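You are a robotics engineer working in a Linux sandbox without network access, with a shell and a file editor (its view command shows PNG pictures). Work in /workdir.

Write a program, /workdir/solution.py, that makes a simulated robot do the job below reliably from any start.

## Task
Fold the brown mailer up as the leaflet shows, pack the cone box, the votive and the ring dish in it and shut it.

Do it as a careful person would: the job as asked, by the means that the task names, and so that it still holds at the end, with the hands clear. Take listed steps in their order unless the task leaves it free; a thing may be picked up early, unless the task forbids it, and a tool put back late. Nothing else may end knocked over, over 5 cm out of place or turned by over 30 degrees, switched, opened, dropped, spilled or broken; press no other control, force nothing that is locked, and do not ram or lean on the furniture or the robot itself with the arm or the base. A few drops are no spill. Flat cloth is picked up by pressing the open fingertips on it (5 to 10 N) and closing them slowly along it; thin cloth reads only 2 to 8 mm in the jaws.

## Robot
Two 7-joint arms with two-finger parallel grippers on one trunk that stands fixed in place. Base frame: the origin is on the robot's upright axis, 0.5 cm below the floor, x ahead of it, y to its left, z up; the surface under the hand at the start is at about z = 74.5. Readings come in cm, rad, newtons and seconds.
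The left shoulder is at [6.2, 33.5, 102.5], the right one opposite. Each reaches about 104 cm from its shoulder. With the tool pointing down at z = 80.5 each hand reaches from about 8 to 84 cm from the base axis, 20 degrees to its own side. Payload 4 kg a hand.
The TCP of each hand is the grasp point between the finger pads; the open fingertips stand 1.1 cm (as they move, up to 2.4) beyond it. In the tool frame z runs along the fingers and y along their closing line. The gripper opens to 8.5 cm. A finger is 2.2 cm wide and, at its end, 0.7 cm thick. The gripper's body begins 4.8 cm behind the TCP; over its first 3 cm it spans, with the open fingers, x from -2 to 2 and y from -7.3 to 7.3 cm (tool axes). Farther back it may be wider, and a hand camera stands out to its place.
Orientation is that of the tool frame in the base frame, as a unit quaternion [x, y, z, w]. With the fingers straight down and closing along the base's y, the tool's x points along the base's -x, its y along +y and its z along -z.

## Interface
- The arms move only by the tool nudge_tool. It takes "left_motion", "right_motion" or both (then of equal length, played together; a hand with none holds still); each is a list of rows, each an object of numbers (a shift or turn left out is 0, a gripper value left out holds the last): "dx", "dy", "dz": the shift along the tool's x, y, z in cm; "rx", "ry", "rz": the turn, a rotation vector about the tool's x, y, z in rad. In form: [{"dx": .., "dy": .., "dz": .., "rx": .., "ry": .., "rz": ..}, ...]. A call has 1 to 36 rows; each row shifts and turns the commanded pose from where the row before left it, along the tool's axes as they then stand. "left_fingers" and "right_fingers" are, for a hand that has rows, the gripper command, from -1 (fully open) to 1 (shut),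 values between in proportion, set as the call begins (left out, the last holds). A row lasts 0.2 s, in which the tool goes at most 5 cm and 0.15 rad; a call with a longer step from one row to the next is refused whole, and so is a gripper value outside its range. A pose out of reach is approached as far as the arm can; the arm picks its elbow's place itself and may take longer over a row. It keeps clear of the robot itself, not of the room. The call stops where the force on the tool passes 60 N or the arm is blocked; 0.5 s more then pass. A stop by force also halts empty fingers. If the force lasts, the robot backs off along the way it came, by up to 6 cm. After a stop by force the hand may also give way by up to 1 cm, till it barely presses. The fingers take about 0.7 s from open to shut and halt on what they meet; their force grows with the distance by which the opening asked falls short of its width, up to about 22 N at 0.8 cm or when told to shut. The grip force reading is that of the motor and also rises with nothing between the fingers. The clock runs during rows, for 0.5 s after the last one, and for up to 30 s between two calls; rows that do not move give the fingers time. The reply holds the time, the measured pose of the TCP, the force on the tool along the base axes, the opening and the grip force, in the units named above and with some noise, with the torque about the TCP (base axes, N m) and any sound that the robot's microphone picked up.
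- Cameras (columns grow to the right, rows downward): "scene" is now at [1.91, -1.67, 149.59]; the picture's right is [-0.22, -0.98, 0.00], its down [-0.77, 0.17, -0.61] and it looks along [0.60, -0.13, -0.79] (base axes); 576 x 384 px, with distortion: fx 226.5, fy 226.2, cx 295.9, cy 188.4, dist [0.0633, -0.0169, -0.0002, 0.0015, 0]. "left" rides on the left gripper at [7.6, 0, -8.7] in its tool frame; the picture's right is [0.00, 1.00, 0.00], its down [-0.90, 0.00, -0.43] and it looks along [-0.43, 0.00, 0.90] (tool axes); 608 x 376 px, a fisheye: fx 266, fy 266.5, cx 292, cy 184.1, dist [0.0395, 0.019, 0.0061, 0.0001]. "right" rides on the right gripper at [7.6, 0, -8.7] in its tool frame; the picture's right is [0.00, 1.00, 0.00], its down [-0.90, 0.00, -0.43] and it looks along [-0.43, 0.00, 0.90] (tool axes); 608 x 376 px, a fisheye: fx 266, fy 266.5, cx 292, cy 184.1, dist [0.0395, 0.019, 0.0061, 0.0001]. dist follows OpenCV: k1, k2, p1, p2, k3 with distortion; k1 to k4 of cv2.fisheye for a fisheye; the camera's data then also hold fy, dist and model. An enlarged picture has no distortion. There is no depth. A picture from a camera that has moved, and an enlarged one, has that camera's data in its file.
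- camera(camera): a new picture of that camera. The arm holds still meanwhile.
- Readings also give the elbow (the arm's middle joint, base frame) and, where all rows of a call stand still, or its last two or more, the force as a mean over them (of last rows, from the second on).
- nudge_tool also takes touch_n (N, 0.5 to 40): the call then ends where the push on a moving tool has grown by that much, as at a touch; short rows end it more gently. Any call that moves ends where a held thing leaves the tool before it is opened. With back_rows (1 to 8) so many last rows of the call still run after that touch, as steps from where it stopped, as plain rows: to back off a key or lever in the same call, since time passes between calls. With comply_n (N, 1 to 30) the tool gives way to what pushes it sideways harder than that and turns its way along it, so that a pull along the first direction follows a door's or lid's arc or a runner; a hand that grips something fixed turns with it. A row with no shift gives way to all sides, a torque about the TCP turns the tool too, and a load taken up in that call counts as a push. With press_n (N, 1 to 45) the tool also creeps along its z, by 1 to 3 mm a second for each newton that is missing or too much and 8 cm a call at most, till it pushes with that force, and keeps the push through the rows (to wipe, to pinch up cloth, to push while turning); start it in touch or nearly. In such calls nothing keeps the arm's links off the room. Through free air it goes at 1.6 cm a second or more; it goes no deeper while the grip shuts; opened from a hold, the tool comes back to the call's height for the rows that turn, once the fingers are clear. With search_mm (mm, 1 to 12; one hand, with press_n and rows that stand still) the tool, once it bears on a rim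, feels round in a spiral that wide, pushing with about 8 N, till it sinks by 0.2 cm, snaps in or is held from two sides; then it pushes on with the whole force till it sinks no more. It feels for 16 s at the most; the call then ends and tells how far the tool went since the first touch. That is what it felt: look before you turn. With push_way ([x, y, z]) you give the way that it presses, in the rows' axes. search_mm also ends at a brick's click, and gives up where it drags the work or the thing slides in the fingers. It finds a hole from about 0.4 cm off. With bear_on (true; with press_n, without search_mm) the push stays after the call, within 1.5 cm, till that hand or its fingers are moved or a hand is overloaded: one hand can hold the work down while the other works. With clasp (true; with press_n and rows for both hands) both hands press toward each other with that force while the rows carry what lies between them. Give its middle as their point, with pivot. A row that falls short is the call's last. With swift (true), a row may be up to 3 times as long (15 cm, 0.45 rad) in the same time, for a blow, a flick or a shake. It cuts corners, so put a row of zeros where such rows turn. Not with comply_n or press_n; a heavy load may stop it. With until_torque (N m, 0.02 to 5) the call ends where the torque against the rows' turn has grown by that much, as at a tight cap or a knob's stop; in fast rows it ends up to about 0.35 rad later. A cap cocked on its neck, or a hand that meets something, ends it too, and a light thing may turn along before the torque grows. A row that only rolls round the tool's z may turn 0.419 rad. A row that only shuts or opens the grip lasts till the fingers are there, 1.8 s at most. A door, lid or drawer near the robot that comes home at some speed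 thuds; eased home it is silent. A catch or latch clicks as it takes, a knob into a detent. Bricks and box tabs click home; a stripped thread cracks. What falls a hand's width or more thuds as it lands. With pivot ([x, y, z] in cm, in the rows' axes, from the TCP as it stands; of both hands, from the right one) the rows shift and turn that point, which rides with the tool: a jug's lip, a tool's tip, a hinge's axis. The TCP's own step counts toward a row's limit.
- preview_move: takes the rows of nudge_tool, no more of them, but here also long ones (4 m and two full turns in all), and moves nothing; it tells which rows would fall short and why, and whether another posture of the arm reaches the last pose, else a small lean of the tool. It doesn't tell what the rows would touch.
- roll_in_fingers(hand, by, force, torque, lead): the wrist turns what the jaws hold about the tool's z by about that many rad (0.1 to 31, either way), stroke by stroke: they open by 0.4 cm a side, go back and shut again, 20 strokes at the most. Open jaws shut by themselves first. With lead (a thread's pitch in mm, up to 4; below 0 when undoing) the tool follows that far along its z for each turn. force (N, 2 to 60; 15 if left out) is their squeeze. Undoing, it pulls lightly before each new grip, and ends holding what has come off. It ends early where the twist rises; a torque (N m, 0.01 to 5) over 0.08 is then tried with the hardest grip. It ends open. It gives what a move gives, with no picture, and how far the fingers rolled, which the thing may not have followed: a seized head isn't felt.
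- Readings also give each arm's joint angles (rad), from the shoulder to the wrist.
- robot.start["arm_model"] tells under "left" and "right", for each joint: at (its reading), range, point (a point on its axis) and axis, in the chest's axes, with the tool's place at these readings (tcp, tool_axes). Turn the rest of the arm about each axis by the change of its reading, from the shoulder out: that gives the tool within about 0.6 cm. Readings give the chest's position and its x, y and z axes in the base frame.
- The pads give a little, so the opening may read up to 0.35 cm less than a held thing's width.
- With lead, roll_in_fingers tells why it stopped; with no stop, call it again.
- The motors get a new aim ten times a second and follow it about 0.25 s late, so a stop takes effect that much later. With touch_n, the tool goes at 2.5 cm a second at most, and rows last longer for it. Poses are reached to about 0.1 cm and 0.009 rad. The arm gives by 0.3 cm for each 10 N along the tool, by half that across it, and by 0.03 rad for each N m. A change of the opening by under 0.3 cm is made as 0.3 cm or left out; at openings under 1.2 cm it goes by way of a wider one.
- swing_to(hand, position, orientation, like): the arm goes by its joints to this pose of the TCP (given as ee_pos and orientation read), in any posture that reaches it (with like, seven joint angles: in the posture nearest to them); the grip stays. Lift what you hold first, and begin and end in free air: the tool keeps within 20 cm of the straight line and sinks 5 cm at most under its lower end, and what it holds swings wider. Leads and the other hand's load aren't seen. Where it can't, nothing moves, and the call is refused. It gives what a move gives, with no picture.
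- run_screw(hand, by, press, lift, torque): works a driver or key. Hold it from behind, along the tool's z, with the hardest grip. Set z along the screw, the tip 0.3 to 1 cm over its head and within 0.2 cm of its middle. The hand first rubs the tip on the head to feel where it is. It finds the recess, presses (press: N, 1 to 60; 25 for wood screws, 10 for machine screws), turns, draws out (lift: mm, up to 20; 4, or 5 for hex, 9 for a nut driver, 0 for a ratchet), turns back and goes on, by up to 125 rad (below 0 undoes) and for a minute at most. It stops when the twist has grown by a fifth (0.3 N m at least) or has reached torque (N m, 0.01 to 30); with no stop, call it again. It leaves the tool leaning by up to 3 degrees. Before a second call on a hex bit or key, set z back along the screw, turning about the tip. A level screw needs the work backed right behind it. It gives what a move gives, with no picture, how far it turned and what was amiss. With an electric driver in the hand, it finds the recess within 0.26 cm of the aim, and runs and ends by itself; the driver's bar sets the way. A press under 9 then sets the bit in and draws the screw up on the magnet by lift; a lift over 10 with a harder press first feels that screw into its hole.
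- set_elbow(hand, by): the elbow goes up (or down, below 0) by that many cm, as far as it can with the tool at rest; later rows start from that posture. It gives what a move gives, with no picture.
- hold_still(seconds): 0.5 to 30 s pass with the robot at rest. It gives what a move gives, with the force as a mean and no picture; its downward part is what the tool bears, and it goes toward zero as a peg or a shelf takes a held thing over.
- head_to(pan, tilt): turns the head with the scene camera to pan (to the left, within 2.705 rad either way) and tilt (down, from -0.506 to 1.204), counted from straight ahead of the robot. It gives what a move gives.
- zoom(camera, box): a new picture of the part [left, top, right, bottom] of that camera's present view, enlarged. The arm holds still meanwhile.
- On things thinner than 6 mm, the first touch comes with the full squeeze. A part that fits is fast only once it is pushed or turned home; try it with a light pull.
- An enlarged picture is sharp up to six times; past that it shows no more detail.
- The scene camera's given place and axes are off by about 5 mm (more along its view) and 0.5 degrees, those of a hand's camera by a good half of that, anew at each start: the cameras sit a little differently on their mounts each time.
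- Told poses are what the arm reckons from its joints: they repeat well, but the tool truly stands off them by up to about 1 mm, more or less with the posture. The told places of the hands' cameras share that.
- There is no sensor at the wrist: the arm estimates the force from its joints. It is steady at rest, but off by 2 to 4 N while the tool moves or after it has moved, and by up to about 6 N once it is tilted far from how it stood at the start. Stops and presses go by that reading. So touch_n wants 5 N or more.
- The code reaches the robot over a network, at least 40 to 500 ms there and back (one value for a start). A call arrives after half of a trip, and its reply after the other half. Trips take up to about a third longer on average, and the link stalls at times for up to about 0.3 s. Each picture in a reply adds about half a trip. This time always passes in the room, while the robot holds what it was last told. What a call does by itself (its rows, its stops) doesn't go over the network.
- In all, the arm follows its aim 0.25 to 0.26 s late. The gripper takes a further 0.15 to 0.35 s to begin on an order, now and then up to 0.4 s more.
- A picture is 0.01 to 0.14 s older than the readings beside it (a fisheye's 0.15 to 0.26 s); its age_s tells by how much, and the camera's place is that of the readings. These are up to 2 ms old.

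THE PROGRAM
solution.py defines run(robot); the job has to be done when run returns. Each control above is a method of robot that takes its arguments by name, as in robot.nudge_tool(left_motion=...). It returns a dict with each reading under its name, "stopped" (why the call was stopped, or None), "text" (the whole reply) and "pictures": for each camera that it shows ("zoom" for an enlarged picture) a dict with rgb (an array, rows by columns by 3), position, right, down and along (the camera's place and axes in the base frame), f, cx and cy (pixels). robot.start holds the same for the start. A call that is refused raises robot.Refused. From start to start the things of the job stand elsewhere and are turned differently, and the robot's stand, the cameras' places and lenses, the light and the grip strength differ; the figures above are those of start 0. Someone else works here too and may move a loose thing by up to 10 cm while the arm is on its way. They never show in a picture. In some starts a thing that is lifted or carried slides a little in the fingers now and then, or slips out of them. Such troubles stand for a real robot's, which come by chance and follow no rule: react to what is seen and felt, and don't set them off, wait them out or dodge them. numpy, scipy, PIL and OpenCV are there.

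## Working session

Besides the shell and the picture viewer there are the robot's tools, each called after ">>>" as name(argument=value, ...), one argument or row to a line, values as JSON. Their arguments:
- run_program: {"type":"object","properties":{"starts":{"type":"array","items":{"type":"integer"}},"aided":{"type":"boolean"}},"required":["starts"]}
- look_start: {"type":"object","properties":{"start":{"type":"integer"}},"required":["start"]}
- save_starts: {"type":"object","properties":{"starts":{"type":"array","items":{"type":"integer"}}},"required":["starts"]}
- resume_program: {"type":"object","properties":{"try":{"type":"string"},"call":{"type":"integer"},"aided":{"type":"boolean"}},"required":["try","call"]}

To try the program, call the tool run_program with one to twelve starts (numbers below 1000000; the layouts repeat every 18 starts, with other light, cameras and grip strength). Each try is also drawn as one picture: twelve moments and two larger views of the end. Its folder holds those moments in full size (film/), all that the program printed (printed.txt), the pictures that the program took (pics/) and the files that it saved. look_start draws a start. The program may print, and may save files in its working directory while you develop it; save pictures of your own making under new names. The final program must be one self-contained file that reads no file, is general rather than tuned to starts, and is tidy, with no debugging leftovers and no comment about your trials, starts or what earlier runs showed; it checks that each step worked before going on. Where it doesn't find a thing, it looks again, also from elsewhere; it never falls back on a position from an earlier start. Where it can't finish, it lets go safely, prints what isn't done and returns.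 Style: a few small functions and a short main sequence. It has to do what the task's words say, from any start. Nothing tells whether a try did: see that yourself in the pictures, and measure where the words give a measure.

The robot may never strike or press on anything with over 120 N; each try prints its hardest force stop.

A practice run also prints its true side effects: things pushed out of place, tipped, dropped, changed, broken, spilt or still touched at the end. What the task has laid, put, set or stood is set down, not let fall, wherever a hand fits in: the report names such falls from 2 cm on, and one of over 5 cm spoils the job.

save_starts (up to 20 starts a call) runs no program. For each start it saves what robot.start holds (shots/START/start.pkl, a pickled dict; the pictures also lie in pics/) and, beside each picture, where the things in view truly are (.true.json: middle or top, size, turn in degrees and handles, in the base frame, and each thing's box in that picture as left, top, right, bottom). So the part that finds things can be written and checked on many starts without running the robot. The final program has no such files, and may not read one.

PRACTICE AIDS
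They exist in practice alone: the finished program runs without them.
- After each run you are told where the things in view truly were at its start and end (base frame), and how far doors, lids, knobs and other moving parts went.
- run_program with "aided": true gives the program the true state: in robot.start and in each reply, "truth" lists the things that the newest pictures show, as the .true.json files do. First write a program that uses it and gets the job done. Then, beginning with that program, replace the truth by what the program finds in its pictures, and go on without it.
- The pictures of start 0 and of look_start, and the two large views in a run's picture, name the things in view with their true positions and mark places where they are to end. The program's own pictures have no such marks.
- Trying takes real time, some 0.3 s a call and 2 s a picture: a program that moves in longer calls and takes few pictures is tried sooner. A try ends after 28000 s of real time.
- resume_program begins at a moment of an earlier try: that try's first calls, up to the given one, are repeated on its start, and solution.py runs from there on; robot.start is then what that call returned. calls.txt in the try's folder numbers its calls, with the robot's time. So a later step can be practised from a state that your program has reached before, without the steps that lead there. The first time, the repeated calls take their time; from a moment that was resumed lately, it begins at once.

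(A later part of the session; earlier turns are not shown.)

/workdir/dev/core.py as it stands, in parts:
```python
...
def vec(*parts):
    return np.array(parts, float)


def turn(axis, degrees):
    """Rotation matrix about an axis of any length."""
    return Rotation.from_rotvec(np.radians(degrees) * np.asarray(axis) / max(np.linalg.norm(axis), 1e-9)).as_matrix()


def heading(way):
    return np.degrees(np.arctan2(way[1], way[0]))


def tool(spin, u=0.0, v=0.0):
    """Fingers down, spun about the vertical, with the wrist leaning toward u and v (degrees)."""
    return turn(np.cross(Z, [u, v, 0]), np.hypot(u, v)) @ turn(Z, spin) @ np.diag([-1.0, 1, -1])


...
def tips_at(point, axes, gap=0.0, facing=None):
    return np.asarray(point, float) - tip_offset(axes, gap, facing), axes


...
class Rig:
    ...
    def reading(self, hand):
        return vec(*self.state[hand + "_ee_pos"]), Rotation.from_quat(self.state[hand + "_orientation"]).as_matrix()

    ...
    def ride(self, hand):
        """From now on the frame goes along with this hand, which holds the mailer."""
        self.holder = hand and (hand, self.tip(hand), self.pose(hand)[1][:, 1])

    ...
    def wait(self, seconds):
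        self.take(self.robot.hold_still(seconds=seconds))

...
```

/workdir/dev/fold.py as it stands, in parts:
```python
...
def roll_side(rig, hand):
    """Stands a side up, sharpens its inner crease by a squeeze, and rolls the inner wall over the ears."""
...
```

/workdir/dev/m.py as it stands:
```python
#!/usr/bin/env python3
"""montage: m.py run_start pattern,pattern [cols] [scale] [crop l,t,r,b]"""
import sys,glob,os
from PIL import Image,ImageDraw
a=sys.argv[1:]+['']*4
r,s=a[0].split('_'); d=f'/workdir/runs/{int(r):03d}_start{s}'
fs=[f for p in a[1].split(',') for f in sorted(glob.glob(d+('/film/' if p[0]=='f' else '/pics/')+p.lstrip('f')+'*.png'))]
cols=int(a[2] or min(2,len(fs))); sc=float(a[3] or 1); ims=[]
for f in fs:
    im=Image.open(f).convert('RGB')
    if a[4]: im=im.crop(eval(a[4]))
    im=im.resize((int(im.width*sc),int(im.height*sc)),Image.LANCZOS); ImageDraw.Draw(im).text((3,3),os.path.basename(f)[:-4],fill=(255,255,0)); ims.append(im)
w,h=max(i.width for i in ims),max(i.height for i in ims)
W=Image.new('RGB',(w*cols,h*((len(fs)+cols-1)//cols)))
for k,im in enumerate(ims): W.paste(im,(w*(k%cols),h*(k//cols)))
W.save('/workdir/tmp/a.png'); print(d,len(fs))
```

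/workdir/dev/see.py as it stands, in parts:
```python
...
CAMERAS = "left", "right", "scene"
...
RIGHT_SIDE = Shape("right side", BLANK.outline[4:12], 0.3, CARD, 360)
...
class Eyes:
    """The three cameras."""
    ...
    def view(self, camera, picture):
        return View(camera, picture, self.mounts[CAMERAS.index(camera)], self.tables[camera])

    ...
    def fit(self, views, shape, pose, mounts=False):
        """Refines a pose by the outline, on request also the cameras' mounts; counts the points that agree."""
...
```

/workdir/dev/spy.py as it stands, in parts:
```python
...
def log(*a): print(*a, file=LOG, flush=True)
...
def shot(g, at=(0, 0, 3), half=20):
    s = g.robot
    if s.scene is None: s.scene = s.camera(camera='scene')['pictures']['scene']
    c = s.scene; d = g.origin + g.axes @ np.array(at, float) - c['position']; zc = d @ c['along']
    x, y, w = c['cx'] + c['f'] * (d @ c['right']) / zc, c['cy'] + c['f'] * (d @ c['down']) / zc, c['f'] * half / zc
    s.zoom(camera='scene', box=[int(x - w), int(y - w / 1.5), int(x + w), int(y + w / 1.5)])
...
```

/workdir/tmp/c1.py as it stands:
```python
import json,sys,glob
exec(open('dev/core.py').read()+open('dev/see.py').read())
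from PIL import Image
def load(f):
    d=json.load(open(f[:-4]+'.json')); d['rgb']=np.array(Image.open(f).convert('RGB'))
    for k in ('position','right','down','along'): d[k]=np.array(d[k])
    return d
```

```bash
cd /workdir; for s in 204 208; do echo == $s; tail -42 runs/093_start$s/log.txt | cut -c1-190; done
```

```text
== 204
157 hold_wall  l[3.6,1.6,10.2]w0.00/17 F[2,-1,0]
158 hold_wall G l[3.5,1.7,10.3]w3.47/0 F[3,-0,1]
   room 9.3 1 [ 0.87  0.65 -0.2   1.61 -0.02  0.67 -2.6 ] 
159 hold_wall S l[-7.1,3.0,11.1]w3.47/0 F[3,-0,-1]
160 hold_wall  l[-7.2,3.0,5.0]w3.47/0 F[2,-1,-1]
161 hold_wall  l[-6.1,3.0,2.8]w3.47/0 F[2,-1,-1]
162 hold_wall G l[-6.2,3.0,2.7]w1.33/0 F[3,-0,0] fw=83
163 hold_wall  l[-6.2,3.0,1.3]w1.27/1 F[1,-0,-1] fw=82 low=38
164 hold_wall T l[-6.1,3.0,0.6]w1.33/0 F[1,-1,0]
165 pinch G l[-6.1,3.0,0.7]w0.31/17 F[2,-1,-1] fw=90 M=0.0,0.5,0.2y0t0
166 hold_wall P l[-6.1,2.9,0.6]w0.28/16 F[-4,8,30] M=0.0,0.2,0.2y0t0
167 raise_back_wall G r[8.7,-13.9,11.0]w3.01/0 F[1,2,-0]
   room 4.1 2 [ 0.43  0.77  0.61  1.47 -0.39  1.3  -2.85] 
168 raise_back_wall S r[9.2,-11.6,11.0]w3.01/0 F[2,2,-1]
169 raise_back_wall S r[9.8,-9.3,11.1]w3.01/0 F[1,3,0]
170 raise_back_wall  r[9.8,-9.3,4.6]w3.01/0 F[2,3,1]
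171 pinch G r[9.7,-9.2,4.5]w0.31/16 F[2,6,1] rbe=88
172 raise_back_wall  r[3.5,-9.5,5.1]w0.31/16 F[11,-0,3] bw=56 rbe=89 row=1 M=-0.2,0.0,0.2y-2t0
173 raise_back_wall  r[2.1,-9.2,4.0]w0.31/16 F[7,-0,6] bw=75 M=0.0,0.2,0.2y-1t0
174 raise_back_wall  r[1.9,-9.2,3.6]w0.31/16 F[5,-0,7] bw=80
175 raise_back_wall  r[1.6,-9.2,3.2]w0.31/16 F[4,1,6] bw=84
176 raise_back_wall  r[1.3,-9.2,2.8]w0.31/16 F[2,0,7] bw=88
177 raise_back_wall  r[1.2,-9.2,2.5]w0.31/16 F[3,0,6] bw=92
178 raise_back_wall  r[1.1,-9.2,2.4]w0.28/15 F[2,1,16] rbe=88
179 raise_back_wall  r[1.1,-9.2,2.4]w0.28/16 F[3,2,23]
180 raise_back_wall  r[1.1,-9.2,2.0]w0.28/16 F[4,2,22]
181 raise_back_wall  r[1.2,-9.3,2.3]w0.31/16 F[-1,3,-2] bw=88 rlw=-1
182 let_go  l[-6.0,2.9,0.6]w0.31/16 F[2,0,8] fw=89
183 let_go G l[-6.0,2.9,0.6]w3.47/0 F[3,0,0] fw=79 M=0.2,0.0,0.2y-1t0
184 let_go  l[-6.1,3.0,26.3]w3.47/0 F[1,-0,-1] l=-2 tf=-1
185 hold_wall  l[-6.2,3.2,26.5]w3.47/0 F[-1,-2,-0]
   room -0.3 1 [ 0.95  0.59 -0.09  1.13  0.25  1.35  1.92] 
REFUSED swing_to hold_wall it found no way there; nothing moved
186 hold_wall  l[0.3,7.5,26.4]w3.47/0 F[3,-1,1]
   ! left hand out of reach, approached as far as the arm can: row 11 (row 11: joint 7 at its end (1 is at the shoulder); short by 0.6 cm and 0.105 rad)
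Trouble: the left hand was stopped: out of reach fold_sides/hold_wall/reach/swing/move
187 let_go  l[0.3,7.6,26.4]w3.47/0 F[3,-1,1]
188 let_go G l[0.3,7.6,26.6]w4.99/0 F[3,-1,1]
189 let_go  r[1.3,-9.4,2.3]w0.28/16 F[1,1,-0] bw=89 M=0.2,0.0,0.2y-2t0
190 let_go G r[1.4,-9.3,2.3]w1.80/0 F[1,1,-2] bw=43 l=0 M=0.5,0.0,2.0y-2t18
191 let_go  r[1.5,-9.4,27.0]w1.80/0 F[1,3,0] fw=77 row=0 M=1.8,0.0,4.5y-3t42
END bw=43 lbe=91 liw=22 llw=0 low=38 lwt=0 l=0 M=1.8,0.0,4.5y-3t42 fw=77 rbe=88 rfe=-1 riw=0 row=0 rwt=0 lfe=86 rlw=-1 tf=-1
== 208
152 let_go  l[3.7,1.7,10.3]w0.00/26 F[0,0,-1]
153 hold_wall  l[3.7,1.6,10.4]w0.00/25 F[-0,0,-1]
154 hold_wall G l[3.7,1.7,10.4]w3.48/0 F[-1,1,-1]
   room 8.0 1 [-0.06  0.48 -0.19  1.9  -0.24  0.67 -1.81] 
155 hold_wall S l[-7.2,3.1,11.1]w3.48/0 F[2,-1,-3]
156 hold_wall  l[-7.2,3.0,5.0]w3.48/0 F[-2,-0,-2]
157 hold_wall  l[-6.2,3.0,2.9]w3.48/0 F[0,-0,-3]
158 hold_wall G l[-6.2,2.9,2.8]w1.29/0 F[1,1,-2] fw=80 M=0.5,0.2,0.2y0t0
159 hold_wall  l[-6.2,2.9,1.3]w1.29/0 F[1,0,-2]
160 hold_wall T l[-6.1,3.0,0.7]w1.29/0 F[-1,-0,0] fw=79
161 pinch G l[-6.1,3.0,0.7]w0.30/29 F[-1,1,-0] fw=90 M=0.0,0.2,0.2y0t0
162 hold_wall P l[-6.1,3.0,0.7]w0.33/30 F[-7,5,31]
163 raise_back_wall G r[8.6,-14.1,11.0]w3.00/0 F[1,3,0]
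   room 1.7 1 [ 0.63  1.21 -0.33  0.4   0.44  1.28  2.67] 
164 raise_back_wall S r[10.2,-9.2,11.1]w3.00/0 F[-1,0,0]
165 raise_back_wall  r[10.1,-9.3,4.6]w3.00/0 F[-1,3,-0]
166 pinch G r[10.0,-9.2,4.5]w0.33/30 F[-0,4,-1] rbe=89
167 raise_back_wall  r[3.9,-9.8,5.8]w0.33/30 F[10,-1,4] bw=51 rbe=88 row=1 M=-0.5,0.0,0.2y-3t0
168 raise_back_wall  r[3.0,-9.4,5.2]w0.33/30 F[4,-3,14] bw=65 rbe=89 M=0.0,0.0,0.2y-2t0
169 raise_back_wall  r[2.8,-9.3,5.0]w0.33/30 F[3,-3,15] bw=68 M=0.0,0.2,0.2y-2t0
170 raise_back_wall  r[2.5,-9.3,4.7]w0.33/30 F[1,-3,17] bw=72
171 raise_back_wall  r[2.2,-9.3,4.4]w0.33/30 F[-3,-1,17] bw=76
172 raise_back_wall  r[1.8,-9.3,3.9]w0.33/30 F[-5,-2,18] bw=82
173 raise_back_wall  r[1.6,-9.3,3.4]w0.33/30 F[-3,-2,15] bw=87 M=0.0,0.0,0.2y-1t0
174 raise_back_wall  r[1.4,-9.2,3.0]w0.33/30 F[-5,-2,16] bw=92 M=0.0,0.2,0.2y-1t0
175 raise_back_wall  r[1.3,-9.2,3.0]w0.33/30 F[-3,-3,20]
176 raise_back_wall  r[1.3,-9.2,3.0]w0.33/30 F[-3,-4,24]
177 raise_back_wall  r[1.3,-9.2,2.9]w0.33/30 F[-1,-4,29]
178 raise_back_wall  r[1.3,-9.2,2.9]w0.33/30 F[-2,-4,33]
179 raise_back_wall  r[1.3,-9.2,2.9]w0.33/30 F[1,-4,36]
180 raise_back_wall  r[1.3,-9.2,2.9]w0.33/30 F[-1,-4,41]
181 raise_back_wall  r[1.5,-9.2,3.4]w0.33/30 F[-0,3,-1] bw=88 fw=91 lfe=88 M=0.0,0.2,0.5y-1t2
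182 let_go  l[-6.1,2.9,0.6]w0.33/29 F[-1,-0,1] fw=90 lfe=87
   ! stopped in row 1 (left hand): the force on the tool passed its limit at 60 N (the readings are from after the stop); the commanded pose is now the measured one
Trouble: the left hand was stopped: stopped in row 1 (left hand): the force on the tool passed its limit at 60 N (the readings are from after the stop); the commanded pose is now the measure
183 let_go  l[-6.1,2.9,0.6]w0.33/30 F[-1,-0,0] M=0.0,0.2,0.5y-1t1
184 let_go G l[-6.1,3.0,0.7]w1.81/0 F[-2,1,2] fw=82 lfe=86 M=0.0,0.2,0.5y-1t2
185 let_go  l[-6.0,3.0,27.0]w1.81/0 F[-1,0,-2] fw=80 rbe=88 row=0 M=0.2,0.2,0.5y-2t2
186 let_go  r[1.5,-9.3,3.7]w0.30/30 F[0,0,-1] bw=86 rbe=87 M=0.2,0.2,0.5y-3t2
187 let_go G r[1.4,-9.3,3.6]w1.81/0 F[1,0,0] bw=44 fw=79 M=0.2,0.5,2.2y-2t17
188 let_go  r[1.5,-9.2,27.1]w1.81/0 F[0,1,-1] fw=77 M=1.5,0.5,4.5y-4t43
END bw=44 fw=77 lfe=86 rbe=87 rfe=-1 riw=0 rlw=0 row=0 rwt=0 M=1.5,0.5,4.5y-4t43 lwt=1 liw=25 low=42 lbe=92 llw=0 l=0 tf=0
```

```bash
cd /workdir && ls runs/092_start200/pics | grep png | tail -12 | tr '\n' ' '; ls runs/092_start200/film; grep -n "slide by" runs/093_start200/log.txt; awk '{print $1,$2,$4}' runs/092_start200/calls.txt | sed -n '185,300p' | awk '{printf "%s:%s:%s ", $1,int($2),substr($3,1,2)}'; python3 - <<'E'
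import glob
from PIL import Image
fs=sorted(glob.glob('/workdir/runs/092_start200/pics/*.png'))[-6:]
W=Image.new('RGB',(608*3,384*2))
for k,f in enumerate(fs): W.paste(Image.open(f),(608*(k%3),384*(k//3)))
W.save('/workdir/tmp/a.png')
E
```

```text
175_scene.png 229_right.png 230_scene.png 235_right.png 236_scene.png 241_right.png 242_scene.png 247_right.png 248_scene.png 264_right.png 283_right.png 300_right.png 00_0s.png
01_43s.png
02_106s.png
03_149s.png
04_200s.png
05_267s.png
06_330s.png
07_432s.png
08_515s.png
09_643s.png
10_754s.png
11_872s.png
203:  slide by [10.26 19.5   0.  ] 12.699607743995829
210:  slide by [-0.93  1.51  0.  ] -6.473040396486008
216:  slide by [-0.47  0.26  0.  ] -1.010675024552507
529:  slide by [-1.2   0.22  0.  ] 0.9307756998293535
185:475:nu 186:477:nu 187:478:nu 188:480:nu 189:485:sw 190:486:nu 191:493:nu 192:494:nu 193:497:sw 194:498:nu 195:498:ca 196:498:ca 197:500:nu 198:501:nu 199:502:sw 200:503:nu 201:503:ca 202:503:ca 203:505:nu 204:507:nu 205:508:sw 206:509:nu 207:509:ca 208:509:ca 209:511:nu 210:512:nu 211:513:sw 212:514:nu 213:514:ca 214:515:ca 215:517:sw 216:519:sw 217:521:nu 218:529:nu 219:531:nu 220:536:ho 221:539:nu 222:541:nu 223:546:sw 224:551:sw 225:553:nu 226:554:nu 227:558:nu 228:560:nu 229:560:ca 230:566:sw 231:568:nu 232:570:nu 233:573:nu 234:575:nu 235:577:nu 236:579:nu 237:580:nu 238:581:nu 239:586:nu 240:588:ho 241:590:nu 242:596:nu 243:602:ho 244:605:nu 245:606:nu 246:606:ca 247:608:sw 248:610:nu 249:612:nu 250:615:nu 251:617:nu 252:619:nu 253:621:nu 254:622:nu 255:627:nu 256:629:ho 257:630:nu 258:637:nu 259:642:ho 260:645:nu 261:647:nu 262:647:ca 263:651:sw 264:653:sw 265:655:sw 266:657:sw 267:659:nu 268:666:nu 269:668:nu 270:670:nu 271:678:nu 272:682:nu 273:685:nu 274:687:nu 275:688:nu 276:690:nu 277:697:nu 278:701:nu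 279:702:nu 280:703:nu 281:705:nu 282:711:nu 283:712:nu 284:714:nu 285:716:nu 286:718:nu 287:720:nu 288:722:sw 289:724:nu 290:732:nu 291:733:nu 292:735:nu 293:743:nu 294:748:nu 295:753:nu 296:755:nu 297:757:nu 298:758:nu 299:766:nu 300:769:nu 
```

View /workdir/tmp/a.png

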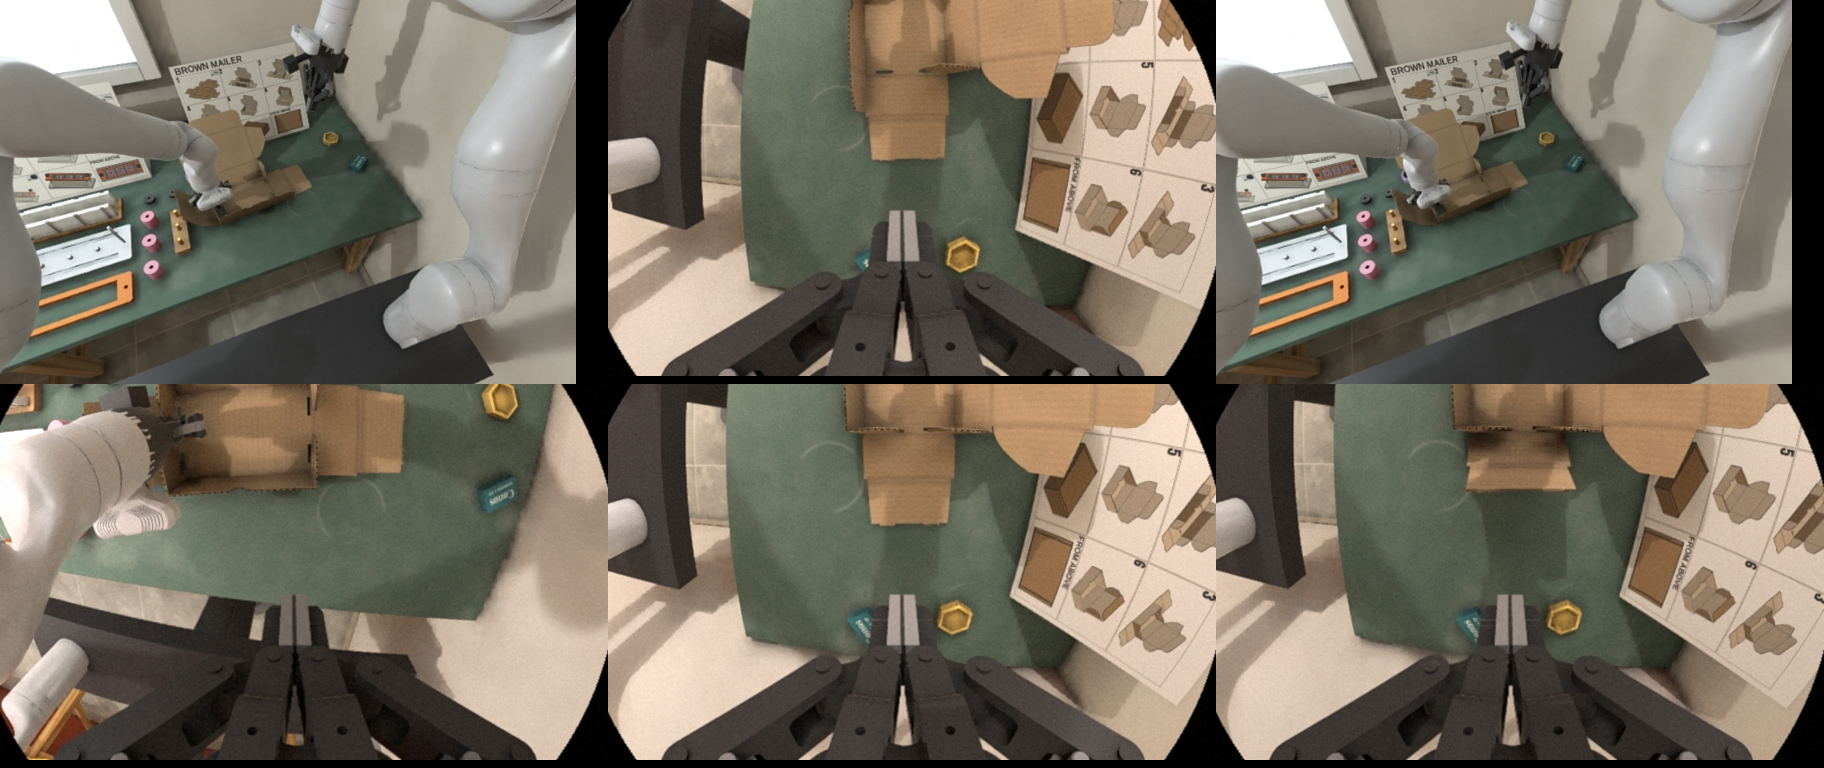

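View /workdir/runs/092_start200/film.png

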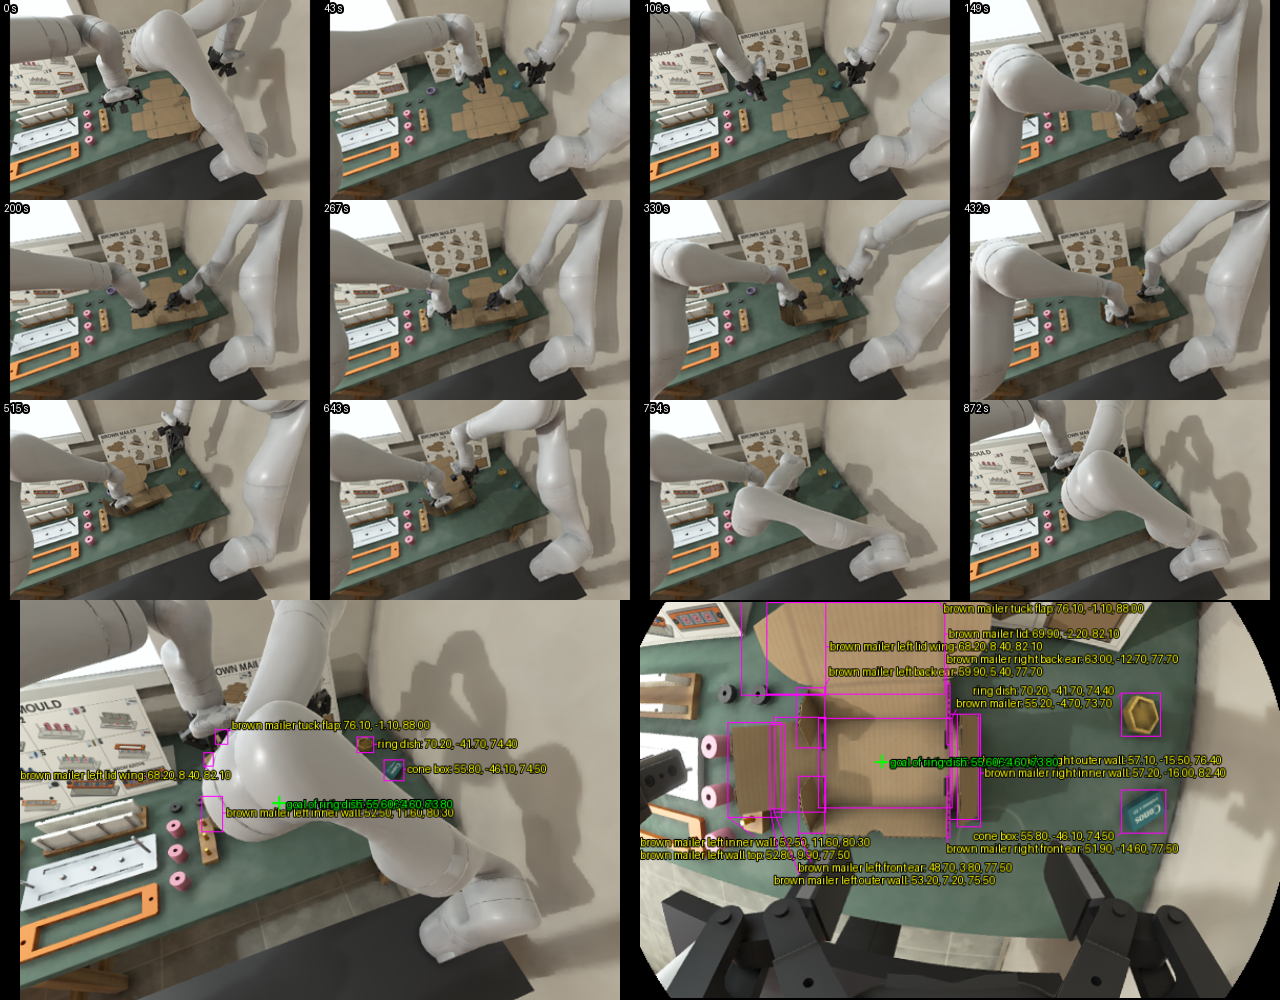

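```bash
cd /workdir && sed -n 203,226p runs/093_start200/log.txt | cut -c1-150; python3 - <<'E'
exec(open('/workdir/tmp/c1.py').read())
np.set_printoptions(precision=2,suppress=True)
def toolpose(p):
    C=np.array([p['right'],p['down'],p['along']]).T; K=np.array([[0,1,0],[-.9028,0,-.43],[-.43,0,.9028]]).T
    R=C@K.T; return p['position']-R@vec(7.6,0,-8.7),R
park=tips_at((0,-22,29),tool(270,0,-12))
for n in (229,235,241,247):
    p,R=toolpose(load(f'runs/092_start200/pics/{n}_right.png')); A=turn(Z,heading((R@park[1].T)[:,0])); print(n,'frame',p-A@park[0],heading(A[:,0]))
T=vec(55.2,-4.7,73.55),turn(Z,10)
for n in (264,283,300):
    p,R=toolpose(load(f'runs/092_start200/pics/{n}_right.png')); print(n,T[1].T@(p-T[0]),heading(R[:,0]))
class Rb: start={'pictures':{c:load(f'runs/092_start200/pics/000_{c}.png') for c in CAMERAS}}
e=Eyes(Rb)
for n in (229,235,241,247):
    V=[e.view('right',load(f'runs/092_start200/pics/{n}_right.png')),e.view('scene',load(f'runs/092_start200/pics/{n+1}_scene.png'))]
    r=[e.fit(V,RIGHT_SIDE,(T[0]+vec(dx,dy,0),turn(Z,a))) for dx in (-3,0,3) for dy in (-2,0,2) for a in (0,10,20)]
    r.sort(key=lambda f:-f[1]); print(n,[(f[0][0][:2].round(1).tolist(),round(heading(f[0][1][:,0]),1),int(f[1])) for f in r[:1]])
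E
```

```text
  slide by [10.26 19.5   0.  ] 12.699607743995829
188 slide  l[10.7,28.2,0.7]w0.29/35 F[-3,-2,6] bw=88 lbe=92 low=36 M=11.5,18.8,0.5y19t1
189 slide P l[2.4,8.7,0.6]w0.29/35 F[-10,4,29] M=1.2,-0.8,0.2y6t0
   room 6.9 2 [-0.16  0.47 -0.25  1.28 -0.1   1.41  1.6 ] 
190 park S r[-8.9,-27.6,28.9]w0.00/33 F[1,1,-3] bw=89
191 park S r[0.0,-22.0,28.9]w0.00/32 F[1,2,-2]
192 park  r[0.0,-22.0,29.0]w0.00/32 F[0,2,-2]
  slide by [-0.93  1.51  0.  ] -6.473040396486008
195 slide  l[2.6,10.7,0.6]w0.29/35 F[-0,-2,4] bw=88 lbe=91 low=29 M=-0.5,1.8,0.5y-5t1
196 slide P l[2.5,9.5,0.6]w0.29/35 F[-8,4,30] lbe=90 M=0.5,0.2,0.5y1t1
   room 10.1 1 [-0.1   0.47 -0.17  1.28 -0.13  1.41  1.63] 
197 park S r[0.0,-22.0,29.0]w0.00/33 F[0,1,-2]
198 park  r[0.1,-22.0,29.0]w0.00/32 F[1,2,-2]
  slide by [-0.47  0.26  0.  ] -1.010675024552507
201 slide  l[2.4,8.9,0.7]w0.29/34 F[-1,3,5] bw=87 lbe=99 low=36 l=-1 M=0.0,0.2,0.2y-1t0
202 slide P l[2.6,8.8,0.6]w0.29/34 F[-8,8,30] bw=88 lbe=100
   room 11.0 1 [-0.12  0.49 -0.2   1.24 -0.12  1.43  1.64] 
203 park S r[0.0,-22.0,29.0]w0.00/32 F[1,2,-2]
204 park  r[0.0,-22.0,28.9]w0.00/32 F[2,2,-1]
   room 1.8 2 [-0.33  0.33 -1.02  1.7   0.38  1.17  2.44] 
207 fold_front_ear S r[-5.3,-16.8,27.9]w0.00/32 F[2,1,-1] M=0.0,0.2,0.2y0t0
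208 fold_front_ear S r[-10.7,-11.6,26.9]w0.00/31 F[1,-0,-1]
209 fold_front_ear  r[-10.6,-11.6,2.1]w0.00/32 F[1,2,-0] row=0
210 fold_front_ear  r[-2.1,-7.2,2.0]w0.00/32 F[2,1,-2] bw=89 rfe=127
229 frame [52.94 -4.35 73.43] 5.359390497060265
235 frame [53.19 -3.76 73.4 ] 4.8416779498193145
241 frame [53.54 -4.06 73.39] 5.324628680524604
247 frame [54.22 -4.57 73.43] 7.67717752279381
264 [-10.08  -6.5   29.31] 9.59821618477871
283 [ -1.1  -19.58  29.42] 99.48289239527425
300 [ -1.05 -19.48  29.2 ] 99.4955906102885
229 [([54.5, -5.2], np.float64(11.3), 53)]
235 [([53.5, -4.1], np.float64(5.0), 63)]
241 [([54.3, -4.6], np.float64(7.1), 58)]
247 [([55.1, -5.0], np.float64(8.9), 57)]
```

```bash
cd /workdir && cat > dev/t14.py <<'E'

def trial(g):
    if g.origin[1] < 10:
        g.origin[2] = 73.43
        p, R = g.reading("right"); nominal = tips_at((-1, -19.1, 27), tool(270))
        A = turn(Z, heading((R @ nominal[1].T)[:, 0])); o = p - A @ nominal[0]; o[2] = 73.43
        g.origin, g.axes = o, A
        g.travel = 27; g.aim["left"] = g.reading("left")[0] - 1.2 * Z, g.reading("left")[1]; g.ride("left")
        g.wall = turn(Z, 2)[:, 1], -56
        g.clicks = 0; roll_side(g, "right"); shot(g)
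    else:
        g.travel = 27
        g.wait(0.5); shot(g); g.robot.camera(camera="left"); g.robot.camera(camera="right"); log(g.state['text'])
E
dev/b t14 0; sed -n '176,183p' runs/093_start208/joints.txt; sed -n '172,188p' runs/092_start208/calls.txt | tr '\n' ';'; grep -h -A2 "hold_wall  l\[-[56].*,2[67]\.[0-9]\]" runs/09*/log.txt runs/08[67]*/log.txt | grep room | awk '{printf "%s/%s ", $2,$3}'
```

```text
172 435.4 s nudge_tool;173 436.6 s nudge_tool;174 437.8 s nudge_tool;175 439.1 s nudge_tool;176 440.3 s nudge_tool;177 441.5 s nudge_tool;178 442.7 s nudge_tool;179 444.0 s nudge_tool;180 445.2 s nudge_tool;181 446.4 s nudge_tool;182 448.2 s nudge_tool;183 449.0 s nudge_tool;184 450.6 s nudge_tool;185 453.2 s nudge_tool;186 454.1 s nudge_tool;187 456.1 s nudge_tool;188 457.9 s nudge_tool;2.0/1 0.9/1 1.9/1 1.8/1 2.0/1 1.7/1 -0.3/1 1.6/1 1.6/1 1.4/1 1.6/1 1.6/1 1.9/1 0.1/1 3.0/1 1.9/1 2.0/1 
```

>>> resume_program(
  try="092_start200",
  call=262,
  aided=true,
)

```text
start 200: the program ran to its end; ended at 723 s after 26 calls; force stops 1, the hardest at 60 N; side effects: mailer is still touched; mailer left back ear is still touched; picture: runs/094_start200/film.png
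truly, at the start (base frame, cm): brown mailer middle [39.8, -21.0, 73.7], turned -97.0 degrees; cone box middle [55.8, -46.1, 74.5], turned 127.0 degrees; brown mailer inside top [40.2, -21.1, 73.8], turned -97.0 degrees; votive middle [68.1, 9.2, 74.6], turned 174.0 degrees; ring dish middle [70.2, -41.7, 74.4], turned -87.0 degrees; brown mailer left inner wall middle [42.0, -1.8, 73.7], turned to 0.0 degrees (shut 90.0, open 0.0); brown mailer left wall top middle [41.7, -5.1, 73.7], turned to 0.0 degrees (shut 90.0, open 0.0); brown mailer left outer wall middle [41.3, -8.5, 73.7], turned to 0.0 degrees (shut 90.0, open 0.0); brown mailer left front ear middle [32.2, -8.1, 73.7], turned to -0.0 degrees (shut 90.0, open 0.0); drain pin middle [43.6, 15.3, 76.3], turned -88.0 degrees; drain pin middle [48.4, 15.5, 76.3], turned -88.0 degrees; brown mailer right wall top middle [38.0, -37.0, 73.7], turned to 0.0 degrees (shut 90.0, open 0.0); brown mailer right inner wall middle [37.6, -40.3, 73.7], turned to 0.0 degrees (shut 90.0, open 0.0); brown mailer right outer wall middle [38.4, -33.6, 73.7], turned to 0.0 degrees (shut 90.0, open 0.0); brown mailer left back ear middle [50.2, -10.2, 73.7], turned to 0.0 degrees (shut 90.0, open 0.0); pin block middle [48.4, 15.5, 74.6], turned -88.0 degrees
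truly, at the end (base frame, cm): brown mailer middle [55.5, -5.0, 73.7], turned -80.0 degrees; cone box middle [55.8, -46.1, 74.5], turned 127.0 degrees; brown mailer inside top [55.9, -5.0, 73.8], turned -80.0 degrees; votive middle [68.1, 9.2, 74.6], turned 174.0 degrees; ring dish middle [70.2, -41.7, 74.4], turned -87.0 degrees; brown mailer left outer wall middle [53.3, 6.8, 75.5], turned to 36.4 degrees (shut 90.0, open 0.0); brown mailer left back ear middle [59.5, 4.9, 77.6], turned to 93.5 degrees (shut 90.0, open 0.0); brown mailer left wall top middle [52.9, 9.5, 77.5], turned to 0.9 degrees (shut 90.0, open 0.0); brown mailer left front ear middle [48.8, 3.4, 77.5], turned to 85.1 degrees (shut 90.0, open 0.0); brown mailer left inner wall middle [52.6, 11.2, 80.3], turned to 24.0 degrees (shut 90.0, open 0.0); brown mailer back wall middle [63.3, -3.6, 76.1], turned to 52.9 degrees (shut 90.0, open 0.0); drain pin middle [53.2, 15.6, 76.3], turned -88.0 degrees; brown mailer front wall middle [48.0, -6.4, 76.3], turned to 62.6 degrees (shut 90.0, open 0.0); drain pin middle [48.4, 15.5, 76.3], turned -88.0 degrees; pin block middle [48.4, 15.5, 74.6], turned -88.0 degrees; brown mailer left lid wing middle [67.0, 7.9, 83.3], turned to 0.0 degrees (shut 90.0, open 0.0)
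truly, parts that move: brown mailer left inner wall turns from 90 (shut) to 0 (open) degrees: 0 at the start, 0 to 50.3 on the way, 24 at the end; brown mailer left wall top turns from 90 (shut) to 0 (open) degrees: 0 at the start, 0 to 10.6 on the way, 0.9 at the end; brown mailer left outer wall turns from 90 (shut) to 0 (open) degrees: 0 at the start, 0 to 85.3 on the way, 36.4 at the end; brown mailer left front ear turns from 90 (shut) to 0 (open) degrees: -0 at the start, -0.7 to 146.8 on the way, 85.1 at the end; brown mailer right wall top turns from 90 (shut) to 0 (open) degrees: 0 at the start, 0 to 14.5 on the way, 7.2 at the end; brown mailer right inner wall turns from 90 (shut) to 0 (open) degrees: 0 at the start, 0 to 74.6 on the way, 53.6 at the end; brown mailer right outer wall turns from 90 (shut) to 0 (open) degrees: 0 at the start, 0 to 110.8 on the way, 97.1 at the end; brown mailer left back ear turns from 90 (shut) to 0 (open) degrees: 0 at the start, 0 to 157.5 on the way, 93.5 at the end
```

>>> resume_program(
  try="093_start208",
  call=181,
  aided=true,
)

```text
start 208: the program ran to its end; ended at 449 s after 5 calls; force stops 0; side effects: mailer is still touched; mailer front is still touched; mailer right back ear is still touched; picture: runs/095_start208/film.png
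truly, at the start (base frame, cm): brown mailer middle [55.3, 20.2, 74.4], turned -71.0 degrees; cone box middle [76.7, 5.9, 75.2], turned 61.0 degrees; brown mailer inside top [55.7, 20.3, 74.5], turned -71.0 degrees; votive middle [57.6, 50.2, 75.3], turned -74.0 degrees; ring dish middle [89.3, 14.1, 75.1], turned 92.0 degrees; brown mailer right front ear middle [50.5, 5.9, 74.4], turned to -0.0 degrees (shut 90.0, open 0.0); brown mailer right inner wall middle [61.5, 1.8, 74.4], turned to 0.0 degrees (shut 90.0, open 0.0); brown mailer right wall top middle [60.4, 5.0, 74.4], turned to 0.0 degrees (shut 90.0, open 0.0); brown mailer right outer wall middle [59.3, 8.2, 74.4], turned to 0.0 degrees (shut 90.0, open 0.0); brown mailer left front ear middle [42.9, 28.7, 74.4], turned to -0.0 degrees (shut 90.0, open 0.0); brown mailer front wall middle [46.6, 17.3, 74.4], turned to 0.0 degrees (shut 90.0, open 0.0); brown mailer left wall top middle [50.2, 35.4, 74.4], turned to 0.0 degrees (shut 90.0, open 0.0); brown mailer left outer wall middle [51.3, 32.2, 74.4], turned to 0.0 degrees (shut 90.0, open 0.0); brown mailer left inner wall middle [49.2, 38.5, 74.4], turned to 0.0 degrees (shut 90.0, open 0.0); drain pin middle [37.7, 47.4, 77.0], turned -58.0 degrees; drain pin middle [41.7, 49.9, 77.0], turned -58.0 degrees
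truly, at the end (base frame, cm): brown mailer middle [57.0, 20.5, 74.6], turned -74.0 degrees; cone box middle [76.7, 5.9, 75.2], turned 61.0 degrees; brown mailer inside top [57.4, 20.6, 74.7], turned -74.0 degrees; votive middle [57.6, 50.2, 75.3], turned -74.0 degrees; ring dish middle [89.3, 14.1, 75.1], turned 92.0 degrees; brown mailer front wall middle [51.1, 18.8, 77.4], turned to 91.3 degrees (shut 90.0, open 0.0); brown mailer right back ear middle [62.9, 12.5, 77.7], turned to 89.1 degrees (shut 90.0, open 0.0); brown mailer right outer wall middle [60.5, 8.3, 74.6], turned to 0.8 degrees (shut 90.0, open 0.0); brown mailer left front ear middle [51.1, 28.5, 77.3], turned to 87.7 degrees (shut 90.0, open 0.0); brown mailer right front ear middle [54.4, 7.2, 77.3], turned to -1.0 degrees (shut 90.0, open 0.0); brown mailer right wall top middle [61.5, 5.1, 74.7], turned to -0.0 degrees (shut 90.0, open 0.0); brown mailer right lid wing middle [66.0, 11.9, 87.0], turned to 0.0 degrees (shut 90.0, open 0.0); brown mailer left outer wall middle [53.6, 31.9, 76.6], turned to 42.3 degrees (shut 90.0, open 0.0); brown mailer right inner wall middle [62.4, 1.9, 74.7], turned to -0.0 degrees (shut 90.0, open 0.0); brown mailer back wall middle [62.9, 22.2, 77.8], turned to 87.9 degrees (shut 90.0, open 0.0); brown mailer left back ear middle [57.7, 30.2, 77.7], turned to 92.2 degrees (shut 90.0, open 0.0)
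truly, parts that move: brown mailer right front ear turns from 90 (shut) to 0 (open) degrees: -0 at the start, -4.1 to -0 on the way, -1 at the end; brown mailer right inner wall turns from 90 (shut) to 0 (open) degrees: 0 at the start, 0 to 0 on the way, -0 at the end; brown mailer right wall top turns from 90 (shut) to 0 (open) degrees: 0 at the start, 0 to 0 on the way, -0 at the end; brown mailer right outer wall turns from 90 (shut) to 0 (open) degrees: 0 at the start, 0 to 0.8 on the way, 0.8 at the end; brown mailer left front ear turns from 90 (shut) to 0 (open) degrees: -0 at the start, -4.1 to 147 on the way, 87.7 at the end; brown mailer front wall turns from 90 (shut) to 0 (open) degrees: 0 at the start, 0 to 136.7 on the way, 91.3 at the end; brown mailer left wall top turns from 90 (shut) to 0 (open) degrees: 0 at the start, 0 to 10.1 on the way, 1.1 at the end; brown mailer left outer wall turns from 90 (shut) to 0 (open) degrees: 0 at the start, 0 to 82.4 on the way, 42.3 at the end
```

```bash
cd /workdir && cut -c1-170 runs/094_start200/log.txt; echo; sed -n '/crease W/,$p' runs/093_start200/log.txt | grep -A14 -m1 "roll_side  " | cut -c1-150; echo; head -3 runs/095_start208/log.txt | cut -c1-200; grep -E "force|torque|hardest|stops" runs/095_start208/log.txt | cut -c1-150;  python3 dev/m.py 95_208 '*' 3 1
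```

```text
   room 1.4 4 [ 0.97  0.87  1.76  1.59 -1.06  1.53  0.89] 
1 roll_side S r[-1.8,-19.5,27.0]w0.00/32 F[1,2,-1] bw=52 fw=78 lbe=94 lfe=85 liw=24 low=36 lwt=1 M=0.0,0.0,0.2y1t0
2 roll_side S r[-2.1,-19.9,27.0]w0.00/32 F[0,0,-2]
3 roll_side S r[-2.0,-20.3,26.9]w0.00/32 F[0,2,-2]
4 roll_side S r[-1.5,-21.0,27.0]w0.00/32 F[0,2,0]
5 roll_side  r[-1.6,-21.1,5.5]w0.00/32 F[2,2,-0] riw=25 row=47 rwt=1
6 roll_side  r[-1.7,-5.8,9.1]w0.00/32 F[1,-0,-1] rbe=111 rfe=124 riw=36 row=102 rwt=9
7 roll_side  r[-1.7,-5.7,13.0]w0.00/32 F[0,1,-1] fw=64 rfe=89 riw=26 rwt=4
8 roll_side G r[-1.8,-5.8,13.6]w6.37/0 F[1,0,-1]
9 roll_side  r[-1.7,-14.9,8.0]w6.37/0 F[1,2,2] rbe=91 riw=33 row=76 rwt=7
10 roll_side  r[-1.4,-6.8,4.1]w7.01/9 F[-0,1,25] fw=62 rbe=124 rfe=143 riw=59 row=108 rwt=10 M=0.0,0.2,0.2y1t0
11 roll_side G r[-1.4,-6.6,3.6]w6.80/7 F[4,6,17] fw=61 rbe=128 rfe=141 riw=65
12 roll_side G r[-1.5,-6.6,4.7]w8.00/0 F[-4,-2,13] fw=60 rbe=134 rfe=148 riw=59 row=111 rwt=14
13 roll_side  r[-1.8,-7.1,13.5]w8.29/0 F[-0,2,0] bw=53 rfe=90 riw=35 row=63 rwt=4
14 roll_side G r[-1.6,-7.2,12.8]w5.76/0 F[-0,2,0] rfe=89
15 roll_side  r[-1.7,-13.3,8.0]w5.76/0 F[1,2,0] rbe=91 riw=39 row=84 rwt=6
16 roll_side  r[-1.6,-8.3,5.8]w6.11/2 F[2,4,5] rbe=112 rfe=107 riw=62 row=98 rwt=13
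17 roll_side  r[-1.6,-7.7,5.6]w6.08/0 F[3,1,4] fw=62 rbe=116 rfe=121 riw=57 row=102
18 roll_side G r[-1.6,-7.6,5.5]w5.20/2 F[2,3,4] rbe=113 rfe=110 riw=61 row=99
19 roll_side  r[-1.5,-7.1,4.7]w5.41/6 F[1,3,17] rbe=115 rfe=114 riw=65 row=101 rwt=10
20 roll_side G r[-1.5,-7.2,4.7]w4.96/15 F[-1,2,18] rbe=114 rfe=108 riw=75 row=98 rwt=5
21 let_go  r[-1.6,-7.3,4.8]w4.51/5 F[3,-1,5] fw=61 rbe=117 rfe=114 riw=70 row=100 rwt=7
22 let_go G r[-1.8,-7.2,5.7]w7.28/1 F[2,-0,4] rbe=118 rfe=126 riw=60 row=104 rwt=10
23 let_go  r[-1.9,-9.2,8.9]w7.68/4 F[1,4,2] rbe=104 rfe=105 riw=54 row=97 rwt=7
24 let_go  r[-1.9,-9.0,27.6]w6.96/0 F[1,2,-0] fw=63

243 roll_side  r[-1.6,-21.1,5.5]w0.00/33 F[-0,1,-0]
244 roll_side  r[-1.6,-5.6,9.1]w0.00/32 F[-0,2,-1] rbe=92 rfe=88 riw=42 row=83 rwt=34
245 roll_side  r[-1.5,-5.6,13.1]w0.00/32 F[-0,-0,-0] riw=31
246 roll_side G r[-1.7,-5.7,13.7]w6.40/0 F[1,2,0]
247 roll_side  r[-1.6,-14.8,8.1]w6.40/0 F[1,2,1] rfe=86 riw=37 row=63 rwt=31
248 roll_side  r[-1.6,-7.1,2.5]w6.48/2 F[-1,1,1] rfe=88 riw=66 row=82 rwt=50 M=-0.2,0.2,0.2y0t0
249 roll_side G r[-1.6,-7.1,2.5]w6.37/8 F[1,0,1] riw=75 rwt=41
250 roll_side G r[-1.6,-7.2,2.4]w6.24/18 F[-0,-2,0] riw=89 rwt=29
251 roll_side G r[-1.6,-7.1,3.0]w8.24/0 F[-0,1,-0] rfe=86 riw=56 row=76 rwt=32
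252 roll_side  r[-1.7,-7.2,13.5]w8.24/0 F[0,2,-0] riw=44 rwt=26
253 roll_side G r[-1.5,-7.2,12.8]w5.84/0 F[0,2,0]
254 roll_side  r[-1.5,-13.2,7.9]w5.84/0 F[0,-0,1] riw=54 row=66 rwt=33 M=0.0,0.2,0.2y0t0
255 roll_side  r[-1.5,-8.5,5.5]w5.84/0 F[2,2,2] rfe=89 riw=73 row=89 rwt=44
256 roll_side  r[-1.6,-7.7,5.4]w5.84/0 F[0,2,1] riw=72 row=88 rwt=43
257 roll_side G r[-1.6,-7.7,5.2]w4.88/1 F[-0,3,1] rfe=88 riw=77 row=84

1 trial W l[-6.1,2.7,0.2]w0.33/29 F[-6,1,30] r[1.7,-9.4,3.0]w0.33/30 F[1,3,-1] bw=88 fw=91 lbe=92 lfe=88 low=42 rbe=89 rfe=-1 row=1 M=0.0,0.0,0.0y0t2
time_s: 448.2
left_ee_pos: [50.17, 21.96, 77.08]
left_contact_force: [-6.0, -0.2, 30.0]
left_mean force: [-6.24, 0.57, 30.02]
left_torque: [0.39, 0.14, -0.17]
left_grasp_force: 29.4
right_contact_force: [-0.2, 2.7, -0.8]
right_mean force: [-0.54, 2.64, -0.99]
right_torque: [-0.34, 0.09, -0.16]
right_grasp_force: 30.2
/workdir/runs/095_start208 4
```

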